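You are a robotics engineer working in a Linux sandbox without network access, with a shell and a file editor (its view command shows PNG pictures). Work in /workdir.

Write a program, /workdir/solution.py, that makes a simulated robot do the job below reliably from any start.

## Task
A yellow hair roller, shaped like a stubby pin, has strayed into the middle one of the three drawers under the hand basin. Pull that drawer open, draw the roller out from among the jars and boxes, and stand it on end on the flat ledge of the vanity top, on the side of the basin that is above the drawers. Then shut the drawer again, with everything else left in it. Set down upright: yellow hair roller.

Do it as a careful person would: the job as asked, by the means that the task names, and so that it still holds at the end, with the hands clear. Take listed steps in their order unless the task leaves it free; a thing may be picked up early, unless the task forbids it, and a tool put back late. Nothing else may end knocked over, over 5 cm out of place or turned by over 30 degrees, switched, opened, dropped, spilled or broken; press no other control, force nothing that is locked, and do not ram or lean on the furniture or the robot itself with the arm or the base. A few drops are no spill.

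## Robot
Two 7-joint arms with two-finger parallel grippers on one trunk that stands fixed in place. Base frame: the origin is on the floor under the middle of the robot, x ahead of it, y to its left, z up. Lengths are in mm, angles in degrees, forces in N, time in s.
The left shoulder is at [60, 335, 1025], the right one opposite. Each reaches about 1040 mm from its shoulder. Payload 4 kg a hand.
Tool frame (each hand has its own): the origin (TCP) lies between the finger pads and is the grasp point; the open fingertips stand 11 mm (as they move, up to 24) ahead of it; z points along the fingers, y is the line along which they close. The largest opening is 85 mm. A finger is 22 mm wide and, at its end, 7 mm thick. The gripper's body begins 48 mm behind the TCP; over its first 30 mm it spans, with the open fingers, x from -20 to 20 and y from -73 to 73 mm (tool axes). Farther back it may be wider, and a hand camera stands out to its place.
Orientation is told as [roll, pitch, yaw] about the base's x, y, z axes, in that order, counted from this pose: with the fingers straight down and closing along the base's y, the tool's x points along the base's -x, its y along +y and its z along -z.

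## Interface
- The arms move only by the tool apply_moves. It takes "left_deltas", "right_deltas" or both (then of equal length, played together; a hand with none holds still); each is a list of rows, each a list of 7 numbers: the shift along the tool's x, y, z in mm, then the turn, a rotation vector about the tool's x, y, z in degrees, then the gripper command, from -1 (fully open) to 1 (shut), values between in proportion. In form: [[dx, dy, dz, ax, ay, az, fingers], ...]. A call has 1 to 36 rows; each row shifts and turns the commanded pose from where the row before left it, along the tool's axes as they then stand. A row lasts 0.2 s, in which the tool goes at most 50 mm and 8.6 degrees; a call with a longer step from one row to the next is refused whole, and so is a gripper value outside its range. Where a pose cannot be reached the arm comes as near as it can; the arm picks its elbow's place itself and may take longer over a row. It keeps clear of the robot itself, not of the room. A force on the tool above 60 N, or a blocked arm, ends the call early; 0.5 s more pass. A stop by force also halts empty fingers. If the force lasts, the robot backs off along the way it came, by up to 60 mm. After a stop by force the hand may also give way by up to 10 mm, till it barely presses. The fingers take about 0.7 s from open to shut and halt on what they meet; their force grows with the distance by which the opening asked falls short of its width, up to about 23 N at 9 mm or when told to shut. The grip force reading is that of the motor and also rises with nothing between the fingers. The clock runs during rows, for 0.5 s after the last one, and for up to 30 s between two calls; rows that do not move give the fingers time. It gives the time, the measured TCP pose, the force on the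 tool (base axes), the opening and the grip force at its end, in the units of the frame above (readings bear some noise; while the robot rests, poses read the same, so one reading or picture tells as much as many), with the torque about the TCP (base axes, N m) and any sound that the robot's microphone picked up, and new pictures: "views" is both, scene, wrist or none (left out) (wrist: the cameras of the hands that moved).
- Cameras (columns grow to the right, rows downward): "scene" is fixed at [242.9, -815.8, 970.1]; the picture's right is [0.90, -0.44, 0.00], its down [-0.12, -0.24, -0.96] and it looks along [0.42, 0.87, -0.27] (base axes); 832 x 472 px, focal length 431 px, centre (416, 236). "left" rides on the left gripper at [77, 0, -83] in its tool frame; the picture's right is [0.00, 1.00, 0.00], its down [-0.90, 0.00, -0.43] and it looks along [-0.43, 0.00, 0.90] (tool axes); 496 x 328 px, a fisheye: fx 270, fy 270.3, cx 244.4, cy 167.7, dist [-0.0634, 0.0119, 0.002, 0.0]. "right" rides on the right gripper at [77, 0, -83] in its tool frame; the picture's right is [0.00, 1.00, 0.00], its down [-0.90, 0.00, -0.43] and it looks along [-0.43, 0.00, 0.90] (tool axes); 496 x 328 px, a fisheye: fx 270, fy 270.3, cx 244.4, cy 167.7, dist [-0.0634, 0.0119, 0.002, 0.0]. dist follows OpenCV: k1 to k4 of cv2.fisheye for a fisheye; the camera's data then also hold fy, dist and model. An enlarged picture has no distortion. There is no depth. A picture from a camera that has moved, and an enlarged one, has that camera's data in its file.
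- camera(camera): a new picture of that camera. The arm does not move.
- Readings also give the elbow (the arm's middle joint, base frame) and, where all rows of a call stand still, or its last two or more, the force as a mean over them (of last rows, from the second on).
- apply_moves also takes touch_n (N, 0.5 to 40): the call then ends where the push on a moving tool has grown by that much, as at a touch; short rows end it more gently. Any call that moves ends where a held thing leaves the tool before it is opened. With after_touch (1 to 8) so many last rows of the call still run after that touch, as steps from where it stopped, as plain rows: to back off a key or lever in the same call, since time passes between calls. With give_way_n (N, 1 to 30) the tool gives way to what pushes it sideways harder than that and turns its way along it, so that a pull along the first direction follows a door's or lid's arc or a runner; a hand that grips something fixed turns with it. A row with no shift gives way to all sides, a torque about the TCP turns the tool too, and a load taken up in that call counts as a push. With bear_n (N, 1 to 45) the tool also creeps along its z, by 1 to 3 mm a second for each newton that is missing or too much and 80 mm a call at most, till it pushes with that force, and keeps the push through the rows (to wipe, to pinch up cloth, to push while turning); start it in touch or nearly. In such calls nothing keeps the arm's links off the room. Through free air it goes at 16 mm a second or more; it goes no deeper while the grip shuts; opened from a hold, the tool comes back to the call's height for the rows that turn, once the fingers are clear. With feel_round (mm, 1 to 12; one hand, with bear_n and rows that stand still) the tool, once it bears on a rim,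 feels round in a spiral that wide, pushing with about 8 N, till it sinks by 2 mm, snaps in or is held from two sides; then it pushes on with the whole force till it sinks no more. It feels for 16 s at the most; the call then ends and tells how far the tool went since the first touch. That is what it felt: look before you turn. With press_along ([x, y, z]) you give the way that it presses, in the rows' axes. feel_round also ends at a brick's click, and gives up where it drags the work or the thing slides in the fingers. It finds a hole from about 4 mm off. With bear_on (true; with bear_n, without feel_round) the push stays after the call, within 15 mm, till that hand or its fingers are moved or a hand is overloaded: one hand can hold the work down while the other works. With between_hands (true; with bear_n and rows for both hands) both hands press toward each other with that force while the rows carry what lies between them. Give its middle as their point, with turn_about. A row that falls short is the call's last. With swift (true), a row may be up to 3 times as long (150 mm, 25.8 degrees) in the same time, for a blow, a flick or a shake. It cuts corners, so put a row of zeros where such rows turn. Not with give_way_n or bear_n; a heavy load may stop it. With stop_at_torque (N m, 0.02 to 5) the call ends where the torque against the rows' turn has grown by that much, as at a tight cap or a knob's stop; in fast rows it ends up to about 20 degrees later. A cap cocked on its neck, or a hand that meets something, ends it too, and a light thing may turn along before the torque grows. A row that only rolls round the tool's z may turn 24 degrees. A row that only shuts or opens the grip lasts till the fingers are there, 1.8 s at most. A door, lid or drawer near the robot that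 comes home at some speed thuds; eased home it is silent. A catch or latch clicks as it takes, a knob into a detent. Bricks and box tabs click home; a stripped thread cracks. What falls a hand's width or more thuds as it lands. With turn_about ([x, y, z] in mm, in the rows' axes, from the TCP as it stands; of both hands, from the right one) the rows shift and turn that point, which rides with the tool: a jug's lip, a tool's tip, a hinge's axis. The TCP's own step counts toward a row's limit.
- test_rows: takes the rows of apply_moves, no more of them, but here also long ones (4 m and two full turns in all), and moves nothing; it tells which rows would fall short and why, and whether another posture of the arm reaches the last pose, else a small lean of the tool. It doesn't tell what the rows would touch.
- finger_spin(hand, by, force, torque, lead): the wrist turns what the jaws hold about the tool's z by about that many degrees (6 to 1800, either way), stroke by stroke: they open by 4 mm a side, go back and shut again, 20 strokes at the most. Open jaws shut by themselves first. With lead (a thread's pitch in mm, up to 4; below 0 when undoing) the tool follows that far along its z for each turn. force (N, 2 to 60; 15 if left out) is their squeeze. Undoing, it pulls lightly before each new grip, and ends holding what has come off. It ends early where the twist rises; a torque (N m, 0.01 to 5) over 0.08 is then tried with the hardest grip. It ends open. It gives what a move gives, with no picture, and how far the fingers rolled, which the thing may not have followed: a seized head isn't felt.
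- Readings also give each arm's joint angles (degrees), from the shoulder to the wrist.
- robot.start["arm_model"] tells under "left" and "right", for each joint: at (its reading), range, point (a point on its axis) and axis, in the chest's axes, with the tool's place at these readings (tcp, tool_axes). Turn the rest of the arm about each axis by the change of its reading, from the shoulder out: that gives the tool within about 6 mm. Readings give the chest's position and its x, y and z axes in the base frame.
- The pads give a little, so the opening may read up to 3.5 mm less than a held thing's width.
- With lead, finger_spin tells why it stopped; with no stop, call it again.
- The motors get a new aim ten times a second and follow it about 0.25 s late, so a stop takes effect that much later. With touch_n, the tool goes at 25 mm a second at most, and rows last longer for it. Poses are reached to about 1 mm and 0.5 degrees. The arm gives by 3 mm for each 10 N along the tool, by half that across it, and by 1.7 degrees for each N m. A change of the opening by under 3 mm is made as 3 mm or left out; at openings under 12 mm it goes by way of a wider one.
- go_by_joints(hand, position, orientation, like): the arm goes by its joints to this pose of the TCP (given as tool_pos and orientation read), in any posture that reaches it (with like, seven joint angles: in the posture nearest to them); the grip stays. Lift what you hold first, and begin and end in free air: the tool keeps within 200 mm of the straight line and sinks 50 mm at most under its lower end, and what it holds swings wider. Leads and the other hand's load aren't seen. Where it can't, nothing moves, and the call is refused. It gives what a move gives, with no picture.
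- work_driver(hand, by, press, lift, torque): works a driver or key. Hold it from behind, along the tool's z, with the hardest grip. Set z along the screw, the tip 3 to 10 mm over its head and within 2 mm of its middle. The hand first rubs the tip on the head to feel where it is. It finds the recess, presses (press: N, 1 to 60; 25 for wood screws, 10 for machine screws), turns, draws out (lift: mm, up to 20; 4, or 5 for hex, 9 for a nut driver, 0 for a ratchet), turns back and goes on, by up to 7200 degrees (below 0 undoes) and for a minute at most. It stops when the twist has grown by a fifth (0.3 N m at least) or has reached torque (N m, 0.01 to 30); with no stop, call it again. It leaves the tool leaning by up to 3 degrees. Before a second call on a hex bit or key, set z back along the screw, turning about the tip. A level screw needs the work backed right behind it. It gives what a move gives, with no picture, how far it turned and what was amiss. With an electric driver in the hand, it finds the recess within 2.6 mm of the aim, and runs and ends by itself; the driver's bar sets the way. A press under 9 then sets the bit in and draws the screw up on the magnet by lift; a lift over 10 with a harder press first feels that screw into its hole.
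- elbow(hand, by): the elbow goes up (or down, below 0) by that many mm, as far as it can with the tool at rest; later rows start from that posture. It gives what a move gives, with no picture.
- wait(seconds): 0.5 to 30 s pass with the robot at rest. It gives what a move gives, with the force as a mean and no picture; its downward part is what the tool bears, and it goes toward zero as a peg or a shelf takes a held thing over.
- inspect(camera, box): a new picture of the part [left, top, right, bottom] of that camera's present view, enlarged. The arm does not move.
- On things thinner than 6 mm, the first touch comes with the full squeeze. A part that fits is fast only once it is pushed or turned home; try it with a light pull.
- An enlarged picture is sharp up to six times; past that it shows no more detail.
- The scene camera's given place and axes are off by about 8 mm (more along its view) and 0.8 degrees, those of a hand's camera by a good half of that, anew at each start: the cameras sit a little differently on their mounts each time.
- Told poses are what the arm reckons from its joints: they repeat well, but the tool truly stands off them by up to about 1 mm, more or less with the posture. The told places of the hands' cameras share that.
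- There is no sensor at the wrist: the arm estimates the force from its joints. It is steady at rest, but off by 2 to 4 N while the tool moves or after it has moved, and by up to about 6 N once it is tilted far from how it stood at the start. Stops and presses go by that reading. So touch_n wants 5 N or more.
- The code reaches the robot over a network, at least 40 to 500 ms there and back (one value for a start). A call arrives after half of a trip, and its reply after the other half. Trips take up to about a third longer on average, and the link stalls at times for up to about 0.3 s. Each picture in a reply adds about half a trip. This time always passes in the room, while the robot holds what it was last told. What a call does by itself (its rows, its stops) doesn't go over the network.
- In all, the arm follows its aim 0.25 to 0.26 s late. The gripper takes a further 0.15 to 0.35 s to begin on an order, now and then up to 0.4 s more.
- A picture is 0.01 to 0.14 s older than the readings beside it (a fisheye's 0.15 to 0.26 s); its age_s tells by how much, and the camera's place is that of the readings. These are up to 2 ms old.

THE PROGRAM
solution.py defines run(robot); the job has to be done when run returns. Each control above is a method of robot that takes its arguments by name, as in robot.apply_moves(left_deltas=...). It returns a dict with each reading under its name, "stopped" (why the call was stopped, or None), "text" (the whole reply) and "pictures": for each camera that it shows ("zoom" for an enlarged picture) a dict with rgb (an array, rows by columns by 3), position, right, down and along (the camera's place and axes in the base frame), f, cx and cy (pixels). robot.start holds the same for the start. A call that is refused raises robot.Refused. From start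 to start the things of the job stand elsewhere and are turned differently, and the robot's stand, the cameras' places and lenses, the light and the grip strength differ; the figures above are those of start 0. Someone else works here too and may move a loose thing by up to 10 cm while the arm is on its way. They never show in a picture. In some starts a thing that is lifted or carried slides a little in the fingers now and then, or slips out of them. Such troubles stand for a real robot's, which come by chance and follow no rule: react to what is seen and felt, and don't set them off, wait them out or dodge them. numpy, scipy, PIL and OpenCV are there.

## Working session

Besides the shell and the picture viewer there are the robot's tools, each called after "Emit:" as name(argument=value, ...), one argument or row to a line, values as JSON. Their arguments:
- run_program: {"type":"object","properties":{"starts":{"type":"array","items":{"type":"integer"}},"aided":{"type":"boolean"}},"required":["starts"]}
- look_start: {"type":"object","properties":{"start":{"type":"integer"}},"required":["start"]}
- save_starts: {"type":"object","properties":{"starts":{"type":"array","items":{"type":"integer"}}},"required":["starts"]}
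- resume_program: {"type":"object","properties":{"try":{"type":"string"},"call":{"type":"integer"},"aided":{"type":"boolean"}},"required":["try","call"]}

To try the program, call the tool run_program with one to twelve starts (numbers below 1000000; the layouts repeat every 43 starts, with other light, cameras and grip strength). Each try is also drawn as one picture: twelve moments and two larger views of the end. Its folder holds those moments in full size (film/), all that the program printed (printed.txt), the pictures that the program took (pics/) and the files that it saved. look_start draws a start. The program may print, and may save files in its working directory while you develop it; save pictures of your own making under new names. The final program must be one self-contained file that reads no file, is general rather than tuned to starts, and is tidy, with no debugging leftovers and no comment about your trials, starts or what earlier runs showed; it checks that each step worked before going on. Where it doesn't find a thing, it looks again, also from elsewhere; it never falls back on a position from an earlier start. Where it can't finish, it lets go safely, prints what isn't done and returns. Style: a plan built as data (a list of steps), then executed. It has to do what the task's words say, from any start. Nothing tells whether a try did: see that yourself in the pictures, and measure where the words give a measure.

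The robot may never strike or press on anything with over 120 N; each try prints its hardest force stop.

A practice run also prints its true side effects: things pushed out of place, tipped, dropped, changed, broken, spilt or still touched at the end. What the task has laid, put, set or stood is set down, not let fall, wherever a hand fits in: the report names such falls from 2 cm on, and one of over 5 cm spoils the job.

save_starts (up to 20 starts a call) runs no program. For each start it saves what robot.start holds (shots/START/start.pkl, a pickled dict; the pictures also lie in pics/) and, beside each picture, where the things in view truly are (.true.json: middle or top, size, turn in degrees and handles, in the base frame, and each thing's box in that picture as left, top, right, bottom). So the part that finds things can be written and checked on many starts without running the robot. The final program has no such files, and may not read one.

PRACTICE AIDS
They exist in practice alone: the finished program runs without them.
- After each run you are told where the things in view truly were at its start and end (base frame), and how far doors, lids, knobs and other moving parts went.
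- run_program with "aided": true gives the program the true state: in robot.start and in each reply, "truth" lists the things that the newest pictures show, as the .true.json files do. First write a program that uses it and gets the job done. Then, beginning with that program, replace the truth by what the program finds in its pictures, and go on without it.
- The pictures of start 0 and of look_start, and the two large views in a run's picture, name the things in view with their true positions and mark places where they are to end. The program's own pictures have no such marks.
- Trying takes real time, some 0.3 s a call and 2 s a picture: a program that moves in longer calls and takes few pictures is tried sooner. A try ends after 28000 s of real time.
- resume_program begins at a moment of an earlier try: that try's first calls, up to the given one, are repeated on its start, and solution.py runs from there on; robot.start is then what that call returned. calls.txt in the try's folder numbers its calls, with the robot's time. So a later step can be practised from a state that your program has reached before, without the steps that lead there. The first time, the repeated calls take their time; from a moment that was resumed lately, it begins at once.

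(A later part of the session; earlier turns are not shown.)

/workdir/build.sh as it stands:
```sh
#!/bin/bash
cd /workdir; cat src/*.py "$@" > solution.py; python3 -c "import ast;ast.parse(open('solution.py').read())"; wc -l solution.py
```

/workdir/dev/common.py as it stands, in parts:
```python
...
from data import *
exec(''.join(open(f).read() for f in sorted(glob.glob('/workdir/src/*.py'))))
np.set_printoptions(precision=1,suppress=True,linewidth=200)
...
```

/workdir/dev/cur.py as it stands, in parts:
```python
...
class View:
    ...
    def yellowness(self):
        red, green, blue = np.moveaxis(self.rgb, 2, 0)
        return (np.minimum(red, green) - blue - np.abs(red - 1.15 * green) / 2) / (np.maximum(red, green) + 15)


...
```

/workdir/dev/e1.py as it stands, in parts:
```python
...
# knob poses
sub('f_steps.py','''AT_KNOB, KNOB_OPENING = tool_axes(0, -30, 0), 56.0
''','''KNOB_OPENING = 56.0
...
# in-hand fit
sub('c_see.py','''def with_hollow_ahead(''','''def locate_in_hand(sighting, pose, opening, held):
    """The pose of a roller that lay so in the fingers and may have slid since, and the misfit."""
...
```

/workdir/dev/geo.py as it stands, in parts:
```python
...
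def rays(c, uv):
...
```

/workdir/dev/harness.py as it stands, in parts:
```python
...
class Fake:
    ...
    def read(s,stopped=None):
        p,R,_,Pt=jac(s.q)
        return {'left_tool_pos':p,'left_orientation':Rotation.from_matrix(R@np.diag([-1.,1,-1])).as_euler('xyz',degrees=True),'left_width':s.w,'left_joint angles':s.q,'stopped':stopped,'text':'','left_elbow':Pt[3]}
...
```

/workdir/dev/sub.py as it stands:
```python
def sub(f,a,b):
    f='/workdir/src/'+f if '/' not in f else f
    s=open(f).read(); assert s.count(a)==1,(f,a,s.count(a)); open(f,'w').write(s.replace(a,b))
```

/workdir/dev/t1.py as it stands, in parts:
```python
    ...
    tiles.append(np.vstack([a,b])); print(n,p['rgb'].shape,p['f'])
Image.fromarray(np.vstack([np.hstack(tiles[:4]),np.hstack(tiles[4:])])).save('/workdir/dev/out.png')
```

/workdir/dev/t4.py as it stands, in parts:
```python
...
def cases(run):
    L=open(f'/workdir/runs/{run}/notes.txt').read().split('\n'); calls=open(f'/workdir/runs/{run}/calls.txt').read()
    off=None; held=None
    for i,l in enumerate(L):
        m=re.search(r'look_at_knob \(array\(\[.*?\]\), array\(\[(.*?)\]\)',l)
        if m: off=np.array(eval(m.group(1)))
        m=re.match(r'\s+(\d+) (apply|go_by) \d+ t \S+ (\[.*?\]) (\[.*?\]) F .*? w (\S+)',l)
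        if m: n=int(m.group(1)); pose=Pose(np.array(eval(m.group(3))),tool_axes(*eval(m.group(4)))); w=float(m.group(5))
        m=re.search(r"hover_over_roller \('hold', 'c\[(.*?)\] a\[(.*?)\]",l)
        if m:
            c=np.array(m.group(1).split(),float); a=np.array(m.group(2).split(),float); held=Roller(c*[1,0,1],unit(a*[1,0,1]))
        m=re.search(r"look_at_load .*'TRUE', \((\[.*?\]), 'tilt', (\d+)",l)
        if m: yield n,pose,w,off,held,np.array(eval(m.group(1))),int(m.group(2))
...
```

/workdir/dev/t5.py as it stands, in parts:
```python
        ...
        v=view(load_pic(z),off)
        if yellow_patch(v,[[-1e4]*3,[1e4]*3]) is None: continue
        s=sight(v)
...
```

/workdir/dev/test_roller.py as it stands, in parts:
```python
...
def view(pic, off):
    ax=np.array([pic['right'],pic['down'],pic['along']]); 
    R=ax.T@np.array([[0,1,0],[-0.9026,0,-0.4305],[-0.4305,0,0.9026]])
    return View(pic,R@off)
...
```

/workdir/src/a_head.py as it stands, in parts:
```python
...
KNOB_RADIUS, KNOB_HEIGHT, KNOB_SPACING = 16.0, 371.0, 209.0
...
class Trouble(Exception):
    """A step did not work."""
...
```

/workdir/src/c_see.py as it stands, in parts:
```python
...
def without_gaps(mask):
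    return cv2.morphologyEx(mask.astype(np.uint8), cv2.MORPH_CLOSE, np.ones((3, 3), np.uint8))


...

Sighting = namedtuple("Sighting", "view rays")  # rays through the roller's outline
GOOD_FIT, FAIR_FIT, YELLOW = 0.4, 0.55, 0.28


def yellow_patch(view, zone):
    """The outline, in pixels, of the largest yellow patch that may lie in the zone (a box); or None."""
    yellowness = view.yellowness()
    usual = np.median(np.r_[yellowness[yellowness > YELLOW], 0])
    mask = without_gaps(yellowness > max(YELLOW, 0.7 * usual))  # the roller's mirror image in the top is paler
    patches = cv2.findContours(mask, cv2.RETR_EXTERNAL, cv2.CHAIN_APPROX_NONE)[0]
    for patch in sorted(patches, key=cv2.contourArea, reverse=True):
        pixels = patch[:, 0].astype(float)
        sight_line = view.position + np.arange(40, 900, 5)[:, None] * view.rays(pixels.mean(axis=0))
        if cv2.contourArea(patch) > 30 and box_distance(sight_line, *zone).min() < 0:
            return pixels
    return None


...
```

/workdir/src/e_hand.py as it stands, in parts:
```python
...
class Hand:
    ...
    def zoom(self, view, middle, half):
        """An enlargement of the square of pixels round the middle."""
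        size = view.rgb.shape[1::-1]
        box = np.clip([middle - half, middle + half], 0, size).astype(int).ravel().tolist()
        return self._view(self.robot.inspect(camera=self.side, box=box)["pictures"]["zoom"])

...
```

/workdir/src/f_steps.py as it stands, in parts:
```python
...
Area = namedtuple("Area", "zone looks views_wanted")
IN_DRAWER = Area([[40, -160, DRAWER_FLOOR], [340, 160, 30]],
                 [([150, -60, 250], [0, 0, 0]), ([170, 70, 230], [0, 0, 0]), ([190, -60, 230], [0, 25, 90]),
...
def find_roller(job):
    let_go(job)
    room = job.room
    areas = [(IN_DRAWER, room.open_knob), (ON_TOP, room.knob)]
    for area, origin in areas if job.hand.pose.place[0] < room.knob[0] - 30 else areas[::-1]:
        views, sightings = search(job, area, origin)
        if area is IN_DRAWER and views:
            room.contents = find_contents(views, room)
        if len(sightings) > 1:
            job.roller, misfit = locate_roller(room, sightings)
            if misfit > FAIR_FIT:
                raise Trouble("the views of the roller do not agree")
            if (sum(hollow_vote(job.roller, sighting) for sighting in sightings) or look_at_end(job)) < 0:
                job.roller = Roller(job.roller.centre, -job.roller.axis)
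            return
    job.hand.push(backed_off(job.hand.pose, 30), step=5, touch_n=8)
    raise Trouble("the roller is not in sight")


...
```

```bash
cd /workdir; for r in runs/02[2-9]_* runs/03*; do [ -f $r/notes.txt ] && echo "$(basename $r) $(grep locate_roller $r/notes.txt | grep -o "misfit [0-9.]*', [0-9]" | sed "s/misfit //; s/', /\//" | tr '\n' ' ')"; done | cut -c1-160; cat dev/lib.py | head -40
```

```text
022_start0 0.22/3 0.34/3 0.32/3 0.32/3 0.30/3 0.34/3 0.35/3 0.31/3 0.31/3 0.33/3 0.34/3 0.20/2 
022_start1 0.23/3 0.24/3 0.35/3 0.35/3 0.33/3 0.32/3 0.32/3 0.32/3 0.33/3 0.32/3 0.31/3 0.33/3 0.32/3 0.32/3 0.33/3 
022_start2 0.25/3 0.26/3 0.32/3 0.28/3 0.28/3 0.31/3 0.35/3 0.34/3 0.32/3 0.33/3 0.34/3 0.30/3 0.35/3 0.23/2 0.24/2 
022_start3 0.23/3 0.38/3 0.32/3 0.31/3 0.31/3 0.35/3 0.19/2 
023_start11 0.22/3 0.28/3 0.23/3 0.31/3 0.31/3 0.32/3 0.31/3 0.33/3 0.19/2 
023_start15 0.26/3 0.36/3 0.36/3 0.37/3 0.36/3 0.38/3 0.35/3 0.36/3 0.39/3 0.40/3 0.46/3 0.46/3 0.47/3 0.34/3 0.35/3 0.36/3 0.32/3 0.34/3 0.27/2 
023_start17 0.20/3 0.36/3 0.33/3 0.40/3 0.34/3 0.32/3 0.33/3 0.20/2 
023_start6 0.22/3 0.36/3 0.30/3 0.33/3 0.38/3 0.28/3 0.32/3 0.19/2 
024_start15 0.29/3 0.22/2 
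024_start17 0.22/3 0.21/2 
024_start20 0.20/3 0.21/2 
024_start6 0.21/3 0.19/2 
025_start15 0.26/3 0.32/3 0.32/3 0.33/3 0.33/3 0.29/3 0.36/3 0.34/3 0.35/3 0.32/3 0.32/3 0.32/3 0.32/3 0.33/3 0.33/3 0.34/3 0.31/3 0.34/3 0.33/3 0.31/3 0.35/3 0
025_start17 0.23/3 0.34/3 0.32/3 0.33/3 0.34/3 0.34/3 0.33/3 0.22/2 
025_start20 0.21/3 0.31/3 0.30/3 0.20/2 
025_start6 0.21/3 0.28/3 0.29/3 0.27/3 0.29/3 0.29/3 0.20/2 
027_start15 0.40/3 0.35/3 0.34/3 0.20/2 0.24/2 
028_start15 0.26/3 0.26/3 0.33/3 0.35/3 0.34/3 0.34/3 0.34/3 0.33/3 0.36/3 0.24/2 
028_start20 0.21/3 0.21/3 0.33/3 0.32/3 0.32/3 0.33/3 0.33/3 0.32/3 0.34/3 0.20/2 
029_start15 0.24/3 0.23/3 0.22/2 0.20/2 
029_start17 0.22/3 0.29/2 0.22/2 
029_start20 0.21/3 0.22/2 0.26/2 0.29/2 0.30/2 0.30/2 0.30/2 0.29/2 0.30/2 0.30/2 0.29/2 0.29/2 0.30/2 0.29/2 0.29/2 0.30/2 0.32/2 0.29/2 0.30/2 0.27/2 0.32/2 0
029_start21 0.24/3 0.31/2 0.35/2 0.34/2 0.33/2 0.22/2 
029_start23 0.21/3 0.35/3 0.19/2 0.19/2 
029_start6 0.19/3 0.21/3 0.21/2 
030_start14 0.17/3 0.27/2 0.32/2 0.32/2 0.31/2 0.20/2 
030_start15 0.27/3 0.32/3 0.36/3 0.24/2 
030_start16 0.22/3 0.27/2 0.30/2 0.29/2 0.29/2 0.31/2 0.31/2 0.31/2 0.30/2 0.32/2 0.31/2 0.33/2 0.29/2 0.29/2 0.30/2 0.31/2 0.28/2 0.30/2 0.30/2 0.30/2 0.31/2 0
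030_start18 0.21/3 0.21/3 0.20/2 
030_start20 0.21/3 0.27/3 0.25/2 
030_start21 0.23/3 0.25/2 0.24/2 0.24/2 0.25/2 0.24/2 0.26/2 0.25/2 0.28/2 0.29/2 0.27/2 0.29/2 0.27/2 0.29/2 0.27/2 0.29/2 0.28/2 0.27/2 0.26/2 0.24/2 0.24/2 0
031_start15 0.29/3 0.42/2 0.40/2 0.36/2 0.27/2 
031_start16 0.28/3 0.31/2 0.30/2 0.22/2 
031_start17 0.28/3 0.46/3 0.42/3 0.43/3 0.38/3 0.26/2 
031_start20 0.25/3 0.38/2 0.33/2 0.24/2 
031_start6 0.25/3 0.40/2 0.28/2 0.22/2 
032_start24 0.31/3 0.26/2 
032_start25 0.28/3 0.20/2 
032_start26 0.23/3 0.21/2 
032_start27 0.31/3 0.28/2 
032_start28 0.27/3 0.28/2 
032_start29 0.37/3 0.30/3 0.20/2 
032_start30 0.41/3 0.30/2 
032_start31 0.25/3 0.25/2 
import numpy as np, cv2, pickle, json
VERB = False
from scipy.spatial.transform import Rotation as Rot
R0 = np.diag([-1.0, 1.0, -1.0])
def rot_of(rpy): return Rot.from_euler('xyz', rpy, degrees=True).as_matrix() @ R0
def rpy_of(R): return Rot.from_matrix(R @ R0.T).as_euler('xyz', degrees=True)
class Arm:
    def __init__(s, robot, hand):
        s.robot, s.hand = robot, hand
        s.last = robot.start; s.grip = -1.0
    @property
    def pos(s): return np.array(s.last[s.hand + '_tool_pos'], float)
    @property
    def rot(s): return rot_of(s.last[s.hand + '_orientation'])
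    def rows(s, way, step=40., turn=7., grip=None):
        g = s.grip if grip is None else grip
        p, R = s.pos, s.rot; out = []
        for q, Q in way:
            q = np.array(q, float); Q = R if Q is None else Q
            rv = Rot.from_matrix(R.T @ Q).as_rotvec()
            n = int(max(1, np.ceil(np.linalg.norm(q - p) / step), np.ceil(np.degrees(np.linalg.norm(rv)) / turn)))
            for i in range(n):
                Ri = R @ Rot.from_rotvec(rv * i / n).as_matrix()
                out.append([*map(float, Ri.T @ (q - p) / n), *map(float, np.degrees(rv) / n), g])
            p, R = q, Q
        return out
    def play(s, rows, **kw):
        for i in range(0, len(rows), 36):
            s.last = s.robot.apply_moves(**{s.hand + '_deltas': rows[i:i + 36]}, **kw)
            if s.last['stopped']: break
        return s.last
    def go(s, way, step=40., turn=7., **kw):
        r = s.play(s.rows(way, step, turn), **kw)
        h = s.hand
        if VERB: print(h, 'at', s.pos, r[h + '_orientation'], 'err', np.round(s.pos - way[-1][0], 1), 'F', r[h + '_force'], 'w', r[h + '_width'], 'J', r[h + '_joint angles'], 'E', r[h+'_elbow'])
        return r
    def fingers(s, g):
        s.grip = g
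        r = s.play([[0, 0, 0, 0, 0, 0, g]])
        if VERB: print("fingers", g, r[s.hand + '_width'], r[s.hand + '_grip_force'], r[s.hand+'_force'])
```

Emit:
run_program(
  starts=[30,1,3,5,8,10],
  aided=true,
)

```text
start 30: the program ran to its end; ended at 115 s after 82 calls; force stops 0; side effects: none; picture: runs/033_start30/film.png
truly, at the start (base frame, mm): vanity second drawer middle [863.0, 107.0, 344.0], slid to 0.0 (shut 0.0, open 288.0); vanity top top [931.0, -23.0, 780.0], turned -90.0 degrees
truly, at the end (base frame, mm): vanity second drawer middle [863.0, 107.0, 344.0], slid to 0.0 (shut 0.0, open 288.0); yellow hair roller middle [803.0, -12.0, 808.0], turned -142.0 degrees; vanity top top [931.0, -23.0, 780.0], turned -90.0 degrees; vanity top drawer middle [852.0, 107.0, 541.0], slid to 0.0 (shut 0.0, open 288.0); vanity door middle [732.0, 459.0, 372.0], turned to 0.0 degrees (shut 0.0, open 92.0)
truly, parts that move: vanity second drawer slides from 0 (shut) to 288 (open) mm: 0 at the start, 0 to 288 on the way, 0 at the end; vanity top drawer slides from 0 (shut) to 288 (open) mm: 0 at the start, 0 to 0 on the way, 0 at the end; vanity door turns from 0 (shut) to 92 (open) degrees: 0 at the start, 0 to 0 on the way, 0 at the end; vanity lowest drawer slides from 0 (shut) to 288 (open) mm: 0 at the start, 0 to 0 on the way, 0 at the end; basin mixer lever turns from 0 (shut) to 26 (open) degrees: -0 at the start, -0 to -0 on the way, -0 at the end
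The roller stands on the ledge and the drawer is shut.

start 1: the program ran to its end; ended at 134 s after 85 calls; force stops 0; side effects: none; picture: runs/033_start1/film.png
truly, at the start (base frame, mm): vanity second drawer middle [913.0, 57.0, 344.0], slid to 0.0 (shut 0.0, open 288.0); vanity top top [981.0, -73.0, 780.0], turned -90.0 degrees
truly, at the end (base frame, mm): vanity second drawer middle [913.0, 57.0, 344.0], slid to 0.0 (shut 0.0, open 288.0); yellow hair roller middle [854.0, -64.0, 808.0], turned -142.0 degrees; vanity top top [981.0, -73.0, 780.0], turned -90.0 degrees; vanity top drawer middle [902.0, 57.0, 541.0], slid to 0.0 (shut 0.0, open 288.0); vanity door middle [782.0, 409.0, 372.0], turned to 0.0 degrees (shut 0.0, open 92.0)
truly, parts that move: vanity second drawer slides from 0 (shut) to 288 (open) mm: 0 at the start, 0 to 288 on the way, 0 at the end; vanity top drawer slides from 0 (shut) to 288 (open) mm: 0 at the start, 0 to 0 on the way, 0 at the end; vanity door turns from 0 (shut) to 92 (open) degrees: 0 at the start, 0 to 0 on the way, 0 at the end; vanity lowest drawer slides from 0 (shut) to 288 (open) mm: 0 at the start, 0 to 0 on the way, 0 at the end; basin mixer lever turns from 0 (shut) to 26 (open) degrees: -0 at the start, -0 to -0 on the way, -0 at the end
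The roller stands on the ledge and the drawer is shut.

start 3: the program ran to its end; ended at 120 s after 82 calls; force stops 0; side effects: none; picture: runs/033_start3/film.png
truly, at the start (base frame, mm): vanity second drawer middle [813.0, 7.0, 344.0], slid to 0.0 (shut 0.0, open 288.0); vanity top top [881.0, -123.0, 780.0], turned -90.0 degrees
truly, at the end (base frame, mm): vanity second drawer middle [813.0, 7.0, 344.0], slid to 0.0 (shut 0.0, open 288.0); yellow hair roller middle [751.0, -113.0, 808.0], turned -75.0 degrees; vanity top top [881.0, -123.0, 780.0], turned -90.0 degrees; vanity top drawer middle [802.0, 7.0, 541.0], slid to 0.0 (shut 0.0, open 288.0); vanity door middle [682.0, 359.0, 372.0], turned to 0.0 degrees (shut 0.0, open 92.0)
truly, parts that move: vanity second drawer slides from 0 (shut) to 288 (open) mm: 0 at the start, 0 to 288 on the way, 0 at the end; vanity top drawer slides from 0 (shut) to 288 (open) mm: 0 at the start, 0 to 0 on the way, 0 at the end; vanity door turns from 0 (shut) to 92 (open) degrees: 0 at the start, 0 to 0 on the way, 0 at the end; vanity lowest drawer slides from 0 (shut) to 288 (open) mm: 0 at the start, 0 to 0 on the way, 0 at the end; basin mixer lever turns from 0 (shut) to 26 (open) degrees: -0 at the start, -0 to -0 on the way, -0 at the end
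The roller stands on the ledge and the drawer is shut.

start 5: the program ran to its end; ended at 135 s after 86 calls; force stops 0; side effects: none; picture: runs/033_start5/film.png
truly, at the start (base frame, mm): vanity second drawer middle [913.0, 57.0, 344.0], slid to 0.0 (shut 0.0, open 288.0); vanity top top [981.0, -73.0, 780.0], turned -90.0 degrees
truly, at the end (base frame, mm): vanity second drawer middle [913.0, 57.0, 344.0], slid to 0.1 (shut 0.0, open 288.0); yellow hair roller middle [854.0, -64.0, 808.0], turned -52.0 degrees; vanity top top [981.0, -73.0, 780.0], turned -90.0 degrees; vanity top drawer middle [902.0, 57.0, 541.0], slid to 0.0 (shut 0.0, open 288.0); vanity door middle [782.0, 409.0, 372.0], turned to 0.0 degrees (shut 0.0, open 92.0)
truly, parts that move: vanity second drawer slides from 0 (shut) to 288 (open) mm: 0 at the start, 0 to 288 on the way, 0.1 at the end; vanity top drawer slides from 0 (shut) to 288 (open) mm: 0 at the start, 0 to 0 on the way, 0 at the end; vanity door turns from 0 (shut) to 92 (open) degrees: 0 at the start, 0 to 0 on the way, 0 at the end; vanity lowest drawer slides from 0 (shut) to 288 (open) mm: 0 at the start, 0 to 0 on the way, 0 at the end; basin mixer lever turns from 0 (shut) to 26 (open) degrees: -0 at the start, -0 to -0 on the way, -0 at the end
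The roller stands on the ledge and the drawer is shut.

start 8: the program ran to its end; ended at 115 s after 81 calls; force stops 0; side effects: none; picture: runs/033_start8/film.png
truly, at the start (base frame, mm): vanity second drawer middle [863.0, 7.0, 344.0], slid to 0.0 (shut 0.0, open 288.0); vanity top top [931.0, -123.0, 780.0], turned -90.0 degrees
truly, at the end (base frame, mm): vanity second drawer middle [863.0, 7.0, 344.0], slid to 0.0 (shut 0.0, open 288.0); yellow hair roller middle [800.0, -113.0, 808.0], turned -61.0 degrees; vanity top top [931.0, -123.0, 780.0], turned -90.0 degrees; vanity top drawer middle [852.0, 7.0, 541.0], slid to 0.0 (shut 0.0, open 288.0); vanity door middle [732.0, 359.0, 372.0], turned to 0.0 degrees (shut 0.0, open 92.0)
truly, parts that move: vanity second drawer slides from 0 (shut) to 288 (open) mm: 0 at the start, 0 to 288 on the way, 0 at the end; vanity top drawer slides from 0 (shut) to 288 (open) mm: 0 at the start, 0 to 0 on the way, 0 at the end; vanity door turns from 0 (shut) to 92 (open) degrees: 0 at the start, 0 to 0 on the way, 0 at the end; vanity lowest drawer slides from 0 (shut) to 288 (open) mm: 0 at the start, 0 to 0 on the way, 0 at the end; basin mixer lever turns from 0 (shut) to 26 (open) degrees: -0 at the start, -0 to -0 on the way, -0 at the end
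The roller stands on the ledge and the drawer is shut.

start 10: the program ran to its end; ended at 108 s after 81 calls; force stops 0; side effects: none; picture: runs/033_start10/film.png
truly, at the start (base frame, mm): vanity second drawer middle [813.0, 57.0, 344.0], slid to 0.0 (shut 0.0, open 288.0); vanity top top [881.0, -73.0, 780.0], turned -90.0 degrees
truly, at the end (base frame, mm): vanity second drawer middle [813.0, 57.0, 344.0], slid to 0.0 (shut 0.0, open 288.0); yellow hair roller middle [752.0, -61.0, 808.0], turned 91.0 degrees; vanity top top [881.0, -73.0, 780.0], turned -90.0 degrees; vanity top drawer middle [802.0, 57.0, 541.0], slid to 0.0 (shut 0.0, open 288.0); vanity door middle [682.0, 409.0, 372.0], turned to 0.0 degrees (shut 0.0, open 92.0)
truly, parts that move: vanity second drawer slides from 0 (shut) to 288 (open) mm: 0 at the start, 0 to 288 on the way, 0 at the end; vanity top drawer slides from 0 (shut) to 288 (open) mm: 0 at the start, 0 to 0 on the way, 0 at the end; vanity door turns from 0 (shut) to 92 (open) degrees: 0 at the start, 0 to 0 on the way, 0 at the end; vanity lowest drawer slides from 0 (shut) to 288 (open) mm: 0 at the start, 0 to 0 on the way, 0 at the end; basin mixer lever turns from 0 (shut) to 26 (open) degrees: -0 at the start, -0 to -0 on the way, -0 at the end
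The roller stands on the ledge and the drawer is shut.
```

```bash
cd /workdir; cat > dev/test_share.py <<'EOF'
import sys, re, json, glob, os, numpy as np, cv2
src = ''.join(open(f).read() for f in sorted(glob.glob('/workdir/src/*.py')))
def module(share):
    g = {}; exec(src.replace('max(YELLOW, 0.7 * usual)', 'max(YELLOW, %f * usual)' % share), g); return g
def load(path):
    d = json.load(open(path)); d['rgb'] = cv2.imread(path[:-5] + '.png')[..., ::-1].copy(); return d
mods = {s: module(s) for s in (0.0, 0.5, 0.6, 0.7)}
tiles = []
for run in sys.argv[1:]:
    notes = open(f'/workdir/runs/{run}/notes.txt').read()
    nums = lambda s: np.array(re.findall(r'-?\d+\.?\d*', s), float)
    k = [nums(l)[:6] for l in notes.split('\n') if 'look_at_knob' in l]
    knob, off = np.r_[k[1][0], k[2][1], 371], k[0][3:]
    zooms = sorted(glob.glob(f'/workdir/runs/{run}/pics/*zoom.json'))
    true = [l.split('TRUE')[1][:40] for l in notes.split('\n') if 'locate_roller' in l]
    out = []
    for share, g in mods.items():
        room = g['Room'](knob)
        res = []
        for sel, area, origin in ((zooms[3:6], g['IN_DRAWER'], room.open_knob), (zooms[-5:-3], g['ON_TOP'], room.knob)):
            S = []
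            for z in sel:
                n = int(os.path.basename(z)[:3]); wide = load(z.replace('%03d_zoom' % n, '%03d_left' % (n - 1)))
                cam = np.array([wide[a] for a in ('right', 'down', 'along')]).T @ np.array([[0, 1, 0], [-.9, 0, -.43], [-.43, 0, .9]])
                v = g['View'](load(z), cam @ off)
                px = g['yellow_patch'](v, origin + np.array(area.zone))
                S.append(g['Sighting'](v, v.rays(px[np.linspace(0, len(px) - 1, 70).astype(int)])))
                if share in (0.5, 0.7) and run in sys.argv[1:3]:
                    im = v.rgb.astype(np.uint8).copy(); cv2.polylines(im, [px.astype(np.int32)], True, (255, 0, 255), 1)
                    tiles.append(cv2.resize(im, (300, 300)))
            r, m = g['locate_roller'](room, S)
            y = np.median([np.median(s.view.yellowness()[s.view.yellowness() > .28]) for s in S])
            res.append('%.2f (%.1f %.1f) y%.2f' % (m, *r.centre[:2], y))
        print(run, share, *res, sep=' | ')
    print('   true', true)
cv2.imwrite('/workdir/dev/out.png', np.vstack([np.hstack(tiles[i:i + 5]) for i in range(0, len(tiles), 5)])[..., ::-1])
EOF
python3 -W ignore dev/test_share.py 033_start30 033_start1 033_start3 033_start5 033_start8 033_start10
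```

```text
033_start30 | 0.0 | 0.28 (512.6 21.8) y0.51 | 0.24 (801.0 -10.4) y0.52
033_start30 | 0.5 | 0.28 (512.6 21.8) y0.51 | 0.24 (801.0 -10.4) y0.52
033_start30 | 0.6 | 0.29 (512.7 21.9) y0.51 | 0.25 (801.3 -10.4) y0.52
033_start30 | 0.7 | 0.35 (512.7 22.4) y0.51 | 0.27 (801.2 -10.8) y0.52
   true ["', ([512.0, 18.0, 318.0], 'tilt', 0, 'ya", "', ([803.0, -12.0, 808.0], 'tilt', 0, 'y"]Traceback (most recent call last):
  File "/workdir/dev/test_share.py", line 23, in <module>
    n = int(os.path.basename(z)[:3]); wide = load(z.replace('%03d_zoom' % n, '%03d_left' % (n - 1)))
                                             ~~~~^^^^^^^^^^^^^^^^^^^^^^^^^^^^^^^^^^^^^^^^^^^^^^^^^^^
  File "/workdir/dev/test_share.py", line 6, in load
    d = json.load(open(path)); d['rgb'] = cv2.imread(path[:-5] + '.png')[..., ::-1].copy(); return d
                  ~~~~^^^^^^
FileNotFoundError: [Errno 2] No such file or directory: '/workdir/runs/033_start1/pics/072_left.json'
```

```bash
cd /workdir; sed -i "s|wide = load(z.replace('%03d_zoom' % n, '%03d_left' % (n - 1)))|wide = load([w for w in sorted(glob.glob(os.path.dirname(z) + '/*left.json')) if w < z][-1])|" dev/test_share.py; python3 -W ignore dev/test_share.py 033_start30 033_start1 033_start3 033_start5 033_start8 033_start10
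```

```text
033_start30 | 0.0 | 0.28 (512.6 21.8) y0.51 | 0.24 (801.0 -10.4) y0.52
033_start30 | 0.5 | 0.28 (512.6 21.8) y0.51 | 0.24 (801.0 -10.4) y0.52
033_start30 | 0.6 | 0.29 (512.7 21.9) y0.51 | 0.25 (801.3 -10.4) y0.52
033_start30 | 0.7 | 0.35 (512.7 22.4) y0.51 | 0.27 (801.2 -10.8) y0.52
   true ["', ([512.0, 18.0, 318.0], 'tilt', 0, 'ya", "', ([803.0, -12.0, 808.0], 'tilt', 0, 'y"]
033_start1 | 0.0 | 0.25 (599.6 -61.5) y0.46 | 0.19 (852.0 -64.9) y0.47
033_start1 | 0.5 | 0.25 (599.6 -61.5) y0.46 | 0.19 (852.0 -64.9) y0.47
033_start1 | 0.6 | 0.25 (599.6 -61.5) y0.46 | 0.19 (852.0 -64.9) y0.47
033_start1 | 0.7 | 0.29 (600.0 -61.5) y0.46 | 0.21 (852.1 -65.0) y0.47
   true ["', ([599.0, -64.0, 318.0], 'tilt', 0, 'y", "', ([854.0, -64.0, 808.0], 'tilt', 0, 'y"]
033_start3 | 0.0 | 0.23 (464.0 -93.6) y0.48 | 0.19 (750.7 -113.1) y0.45
033_start3 | 0.5 | 0.23 (464.0 -93.6) y0.48 | 0.19 (750.7 -113.1) y0.45
033_start3 | 0.6 | 0.24 (464.0 -93.6) y0.48 | 0.19 (750.7 -113.1) y0.45
033_start3 | 0.7 | 0.32 (464.6 -93.0) y0.48 | 0.23 (750.8 -113.0) y0.45
   true ["', ([462.0, -94.0, 318.0], 'tilt', 0, 'y", "', ([751.0, -113.0, 808.0], 'tilt', 0, '"]
033_start5 | 0.0 | 0.31 (601.3 -18.2) y0.47 | 0.18 (853.6 -62.7) y0.47
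033_start5 | 0.5 | 0.31 (601.3 -18.2) y0.47 | 0.18 (853.6 -62.7) y0.47
033_start5 | 0.6 | 0.31 (601.2 -18.2) y0.47 | 0.18 (853.6 -62.7) y0.47
033_start5 | 0.7 | 0.34 (600.9 -17.8) y0.47 | 0.20 (853.8 -62.5) y0.47
   true ["', ([597.0, -21.0, 318.0], 'tilt', 0, 'y", "', ([854.0, -64.0, 808.0], 'tilt', 0, 'y"]
033_start8 | 0.0 | 0.26 (552.5 -99.7) y0.45 | 0.20 (800.4 -111.0) y0.45
033_start8 | 0.5 | 0.26 (552.5 -99.7) y0.45 | 0.20 (800.4 -111.0) y0.45
033_start8 | 0.6 | 0.26 (552.5 -99.7) y0.45 | 0.20 (800.4 -111.0) y0.45
033_start8 | 0.7 | 0.31 (553.2 -99.3) y0.45 | 0.22 (800.8 -110.9) y0.45
   true ["', ([549.0, -101.0, 318.0], 'tilt', 0, '", "', ([800.0, -113.0, 808.0], 'tilt', 0, '"]
033_start10 | 0.0 | 0.20 (481.7 -53.2) y0.51 | 0.25 (753.2 -57.7) y0.51
033_start10 | 0.5 | 0.20 (481.7 -53.2) y0.51 | 0.25 (753.2 -57.7) y0.51
033_start10 | 0.6 | 0.21 (481.9 -53.3) y0.51 | 0.27 (753.6 -57.6) y0.51
033_start10 | 0.7 | 0.27 (482.4 -52.8) y0.51 | 0.27 (753.6 -58.1) y0.51
   true ["', ([480.0, -55.0, 318.0], 'tilt', 0, 'y", "', ([752.0, -61.0, 808.0], 'tilt', 0, 'y"]
```

View /workdir/dev/out.png

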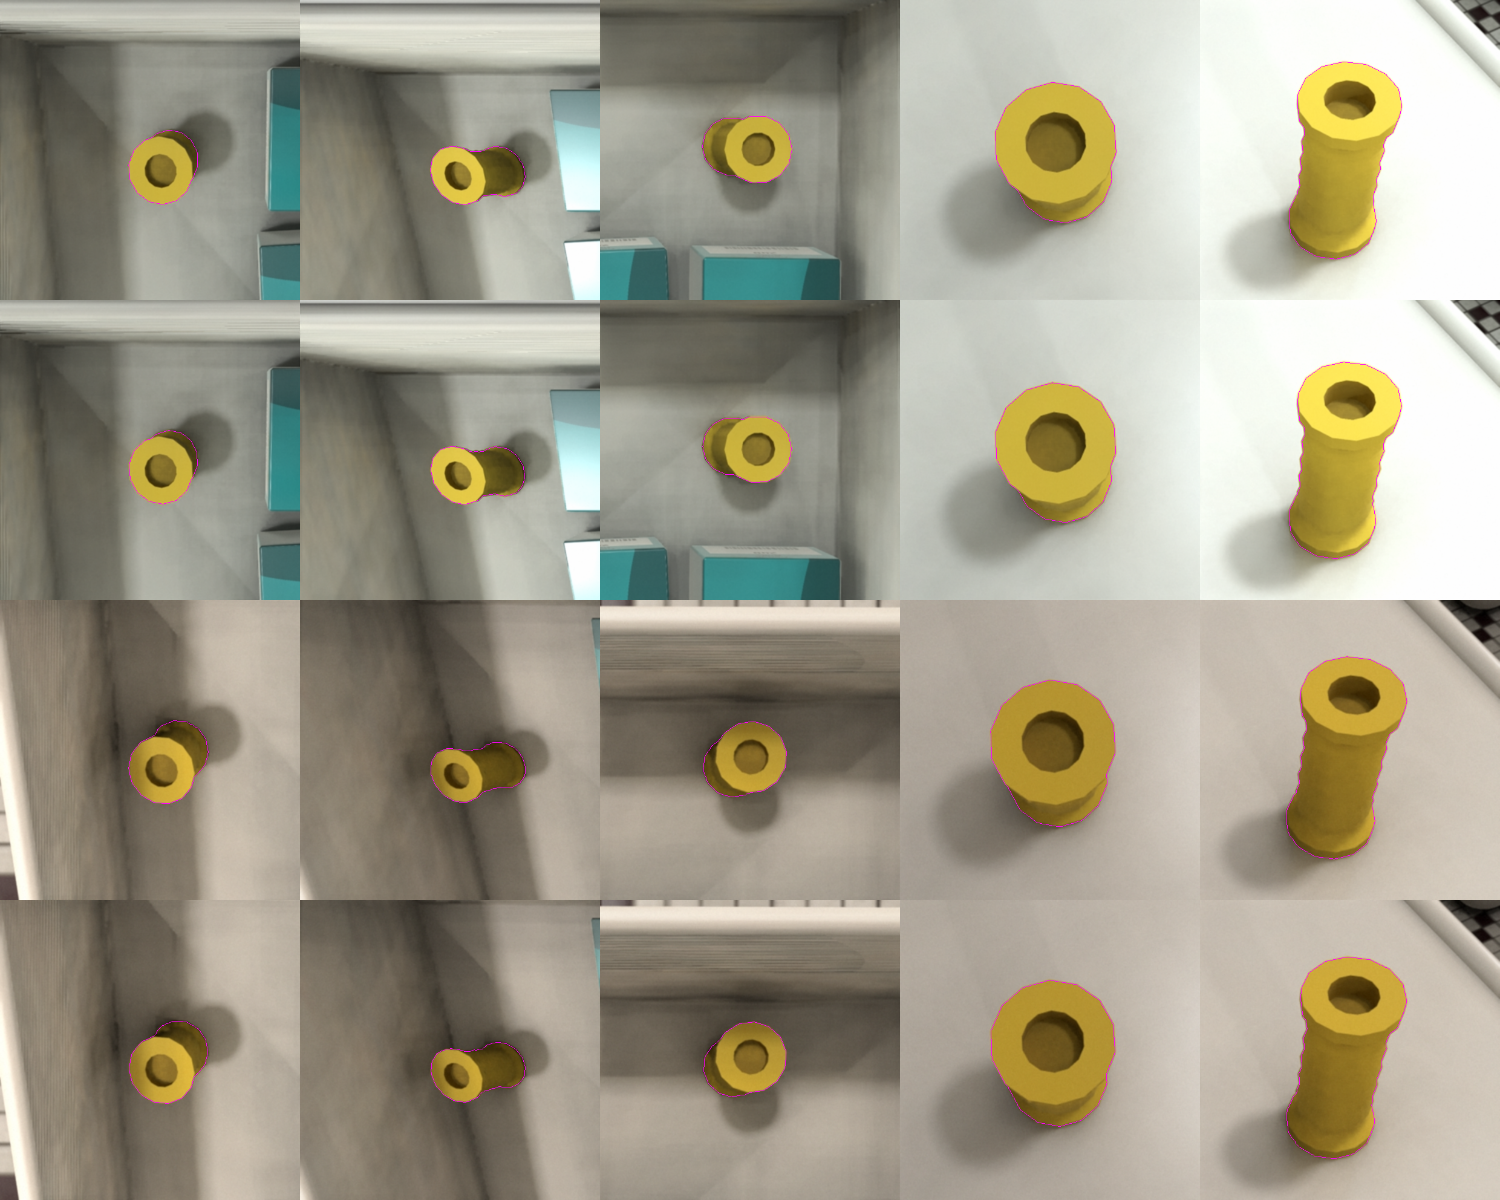

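```bash
cd /workdir; cat > /tmp/e.py <<'EOF'
import sys; sys.path.insert(0,'/workdir/dev')
from sub import sub
sub('c_see.py','''GOOD_FIT, FAIR_FIT, YELLOW = 0.4, 0.55, 0.28
''','''GOOD_FIT, FAIR_FIT, POOR_FIT = 0.4, 0.55, 0.7  # misfits of an outline
YELLOW = 0.28
''')
sub('c_see.py','''    usual = np.median(np.r_[yellowness[yellowness > YELLOW], 0])
    mask = without_gaps(yellowness > max(YELLOW, 0.7 * usual))  # the roller's mirror image in the top is paler
''','''    usual = np.median(np.r_[yellowness[yellowness > YELLOW], 0])
    share = 0.7 if zone[0][2] > KNOB_HEIGHT + 200 else 0.5  # the glossy top shows a pale mirror image of the roller
    mask = without_gaps(yellowness > max(YELLOW, share * usual))
''')
sub('f_steps.py','''            if misfit > FAIR_FIT:
                raise Trouble("the views of the roller do not agree")''','''            if misfit > POOR_FIT:
                raise Trouble("the views of the roller do not agree")''')
EOF
python3 /tmp/e.py; ./build.sh dev/shim.py; grep -n "yellow_patch\|sight_roller" src/*.py dev/harness*.py | cut -c1-140
```

```text
1269 solution.py
src/c_see.py:142:def yellow_patch(view, zone):
src/e_hand.py:100:    def sight_roller(self, view, zone):
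src/e_hand.py:102:        pixels = yellow_patch(view, zone)
src/e_hand.py:108:        pixels = yellow_patch(zoom, zone)
src/f_steps.py:162:            sightings += filter(None, [job.hand.sight_roller(views[-1], origin + np.array(area.zone))])
src/f_steps.py:167:    sighting = job.hand.sight_roller(job.hand.look(), [place - 35, place + 35])
```

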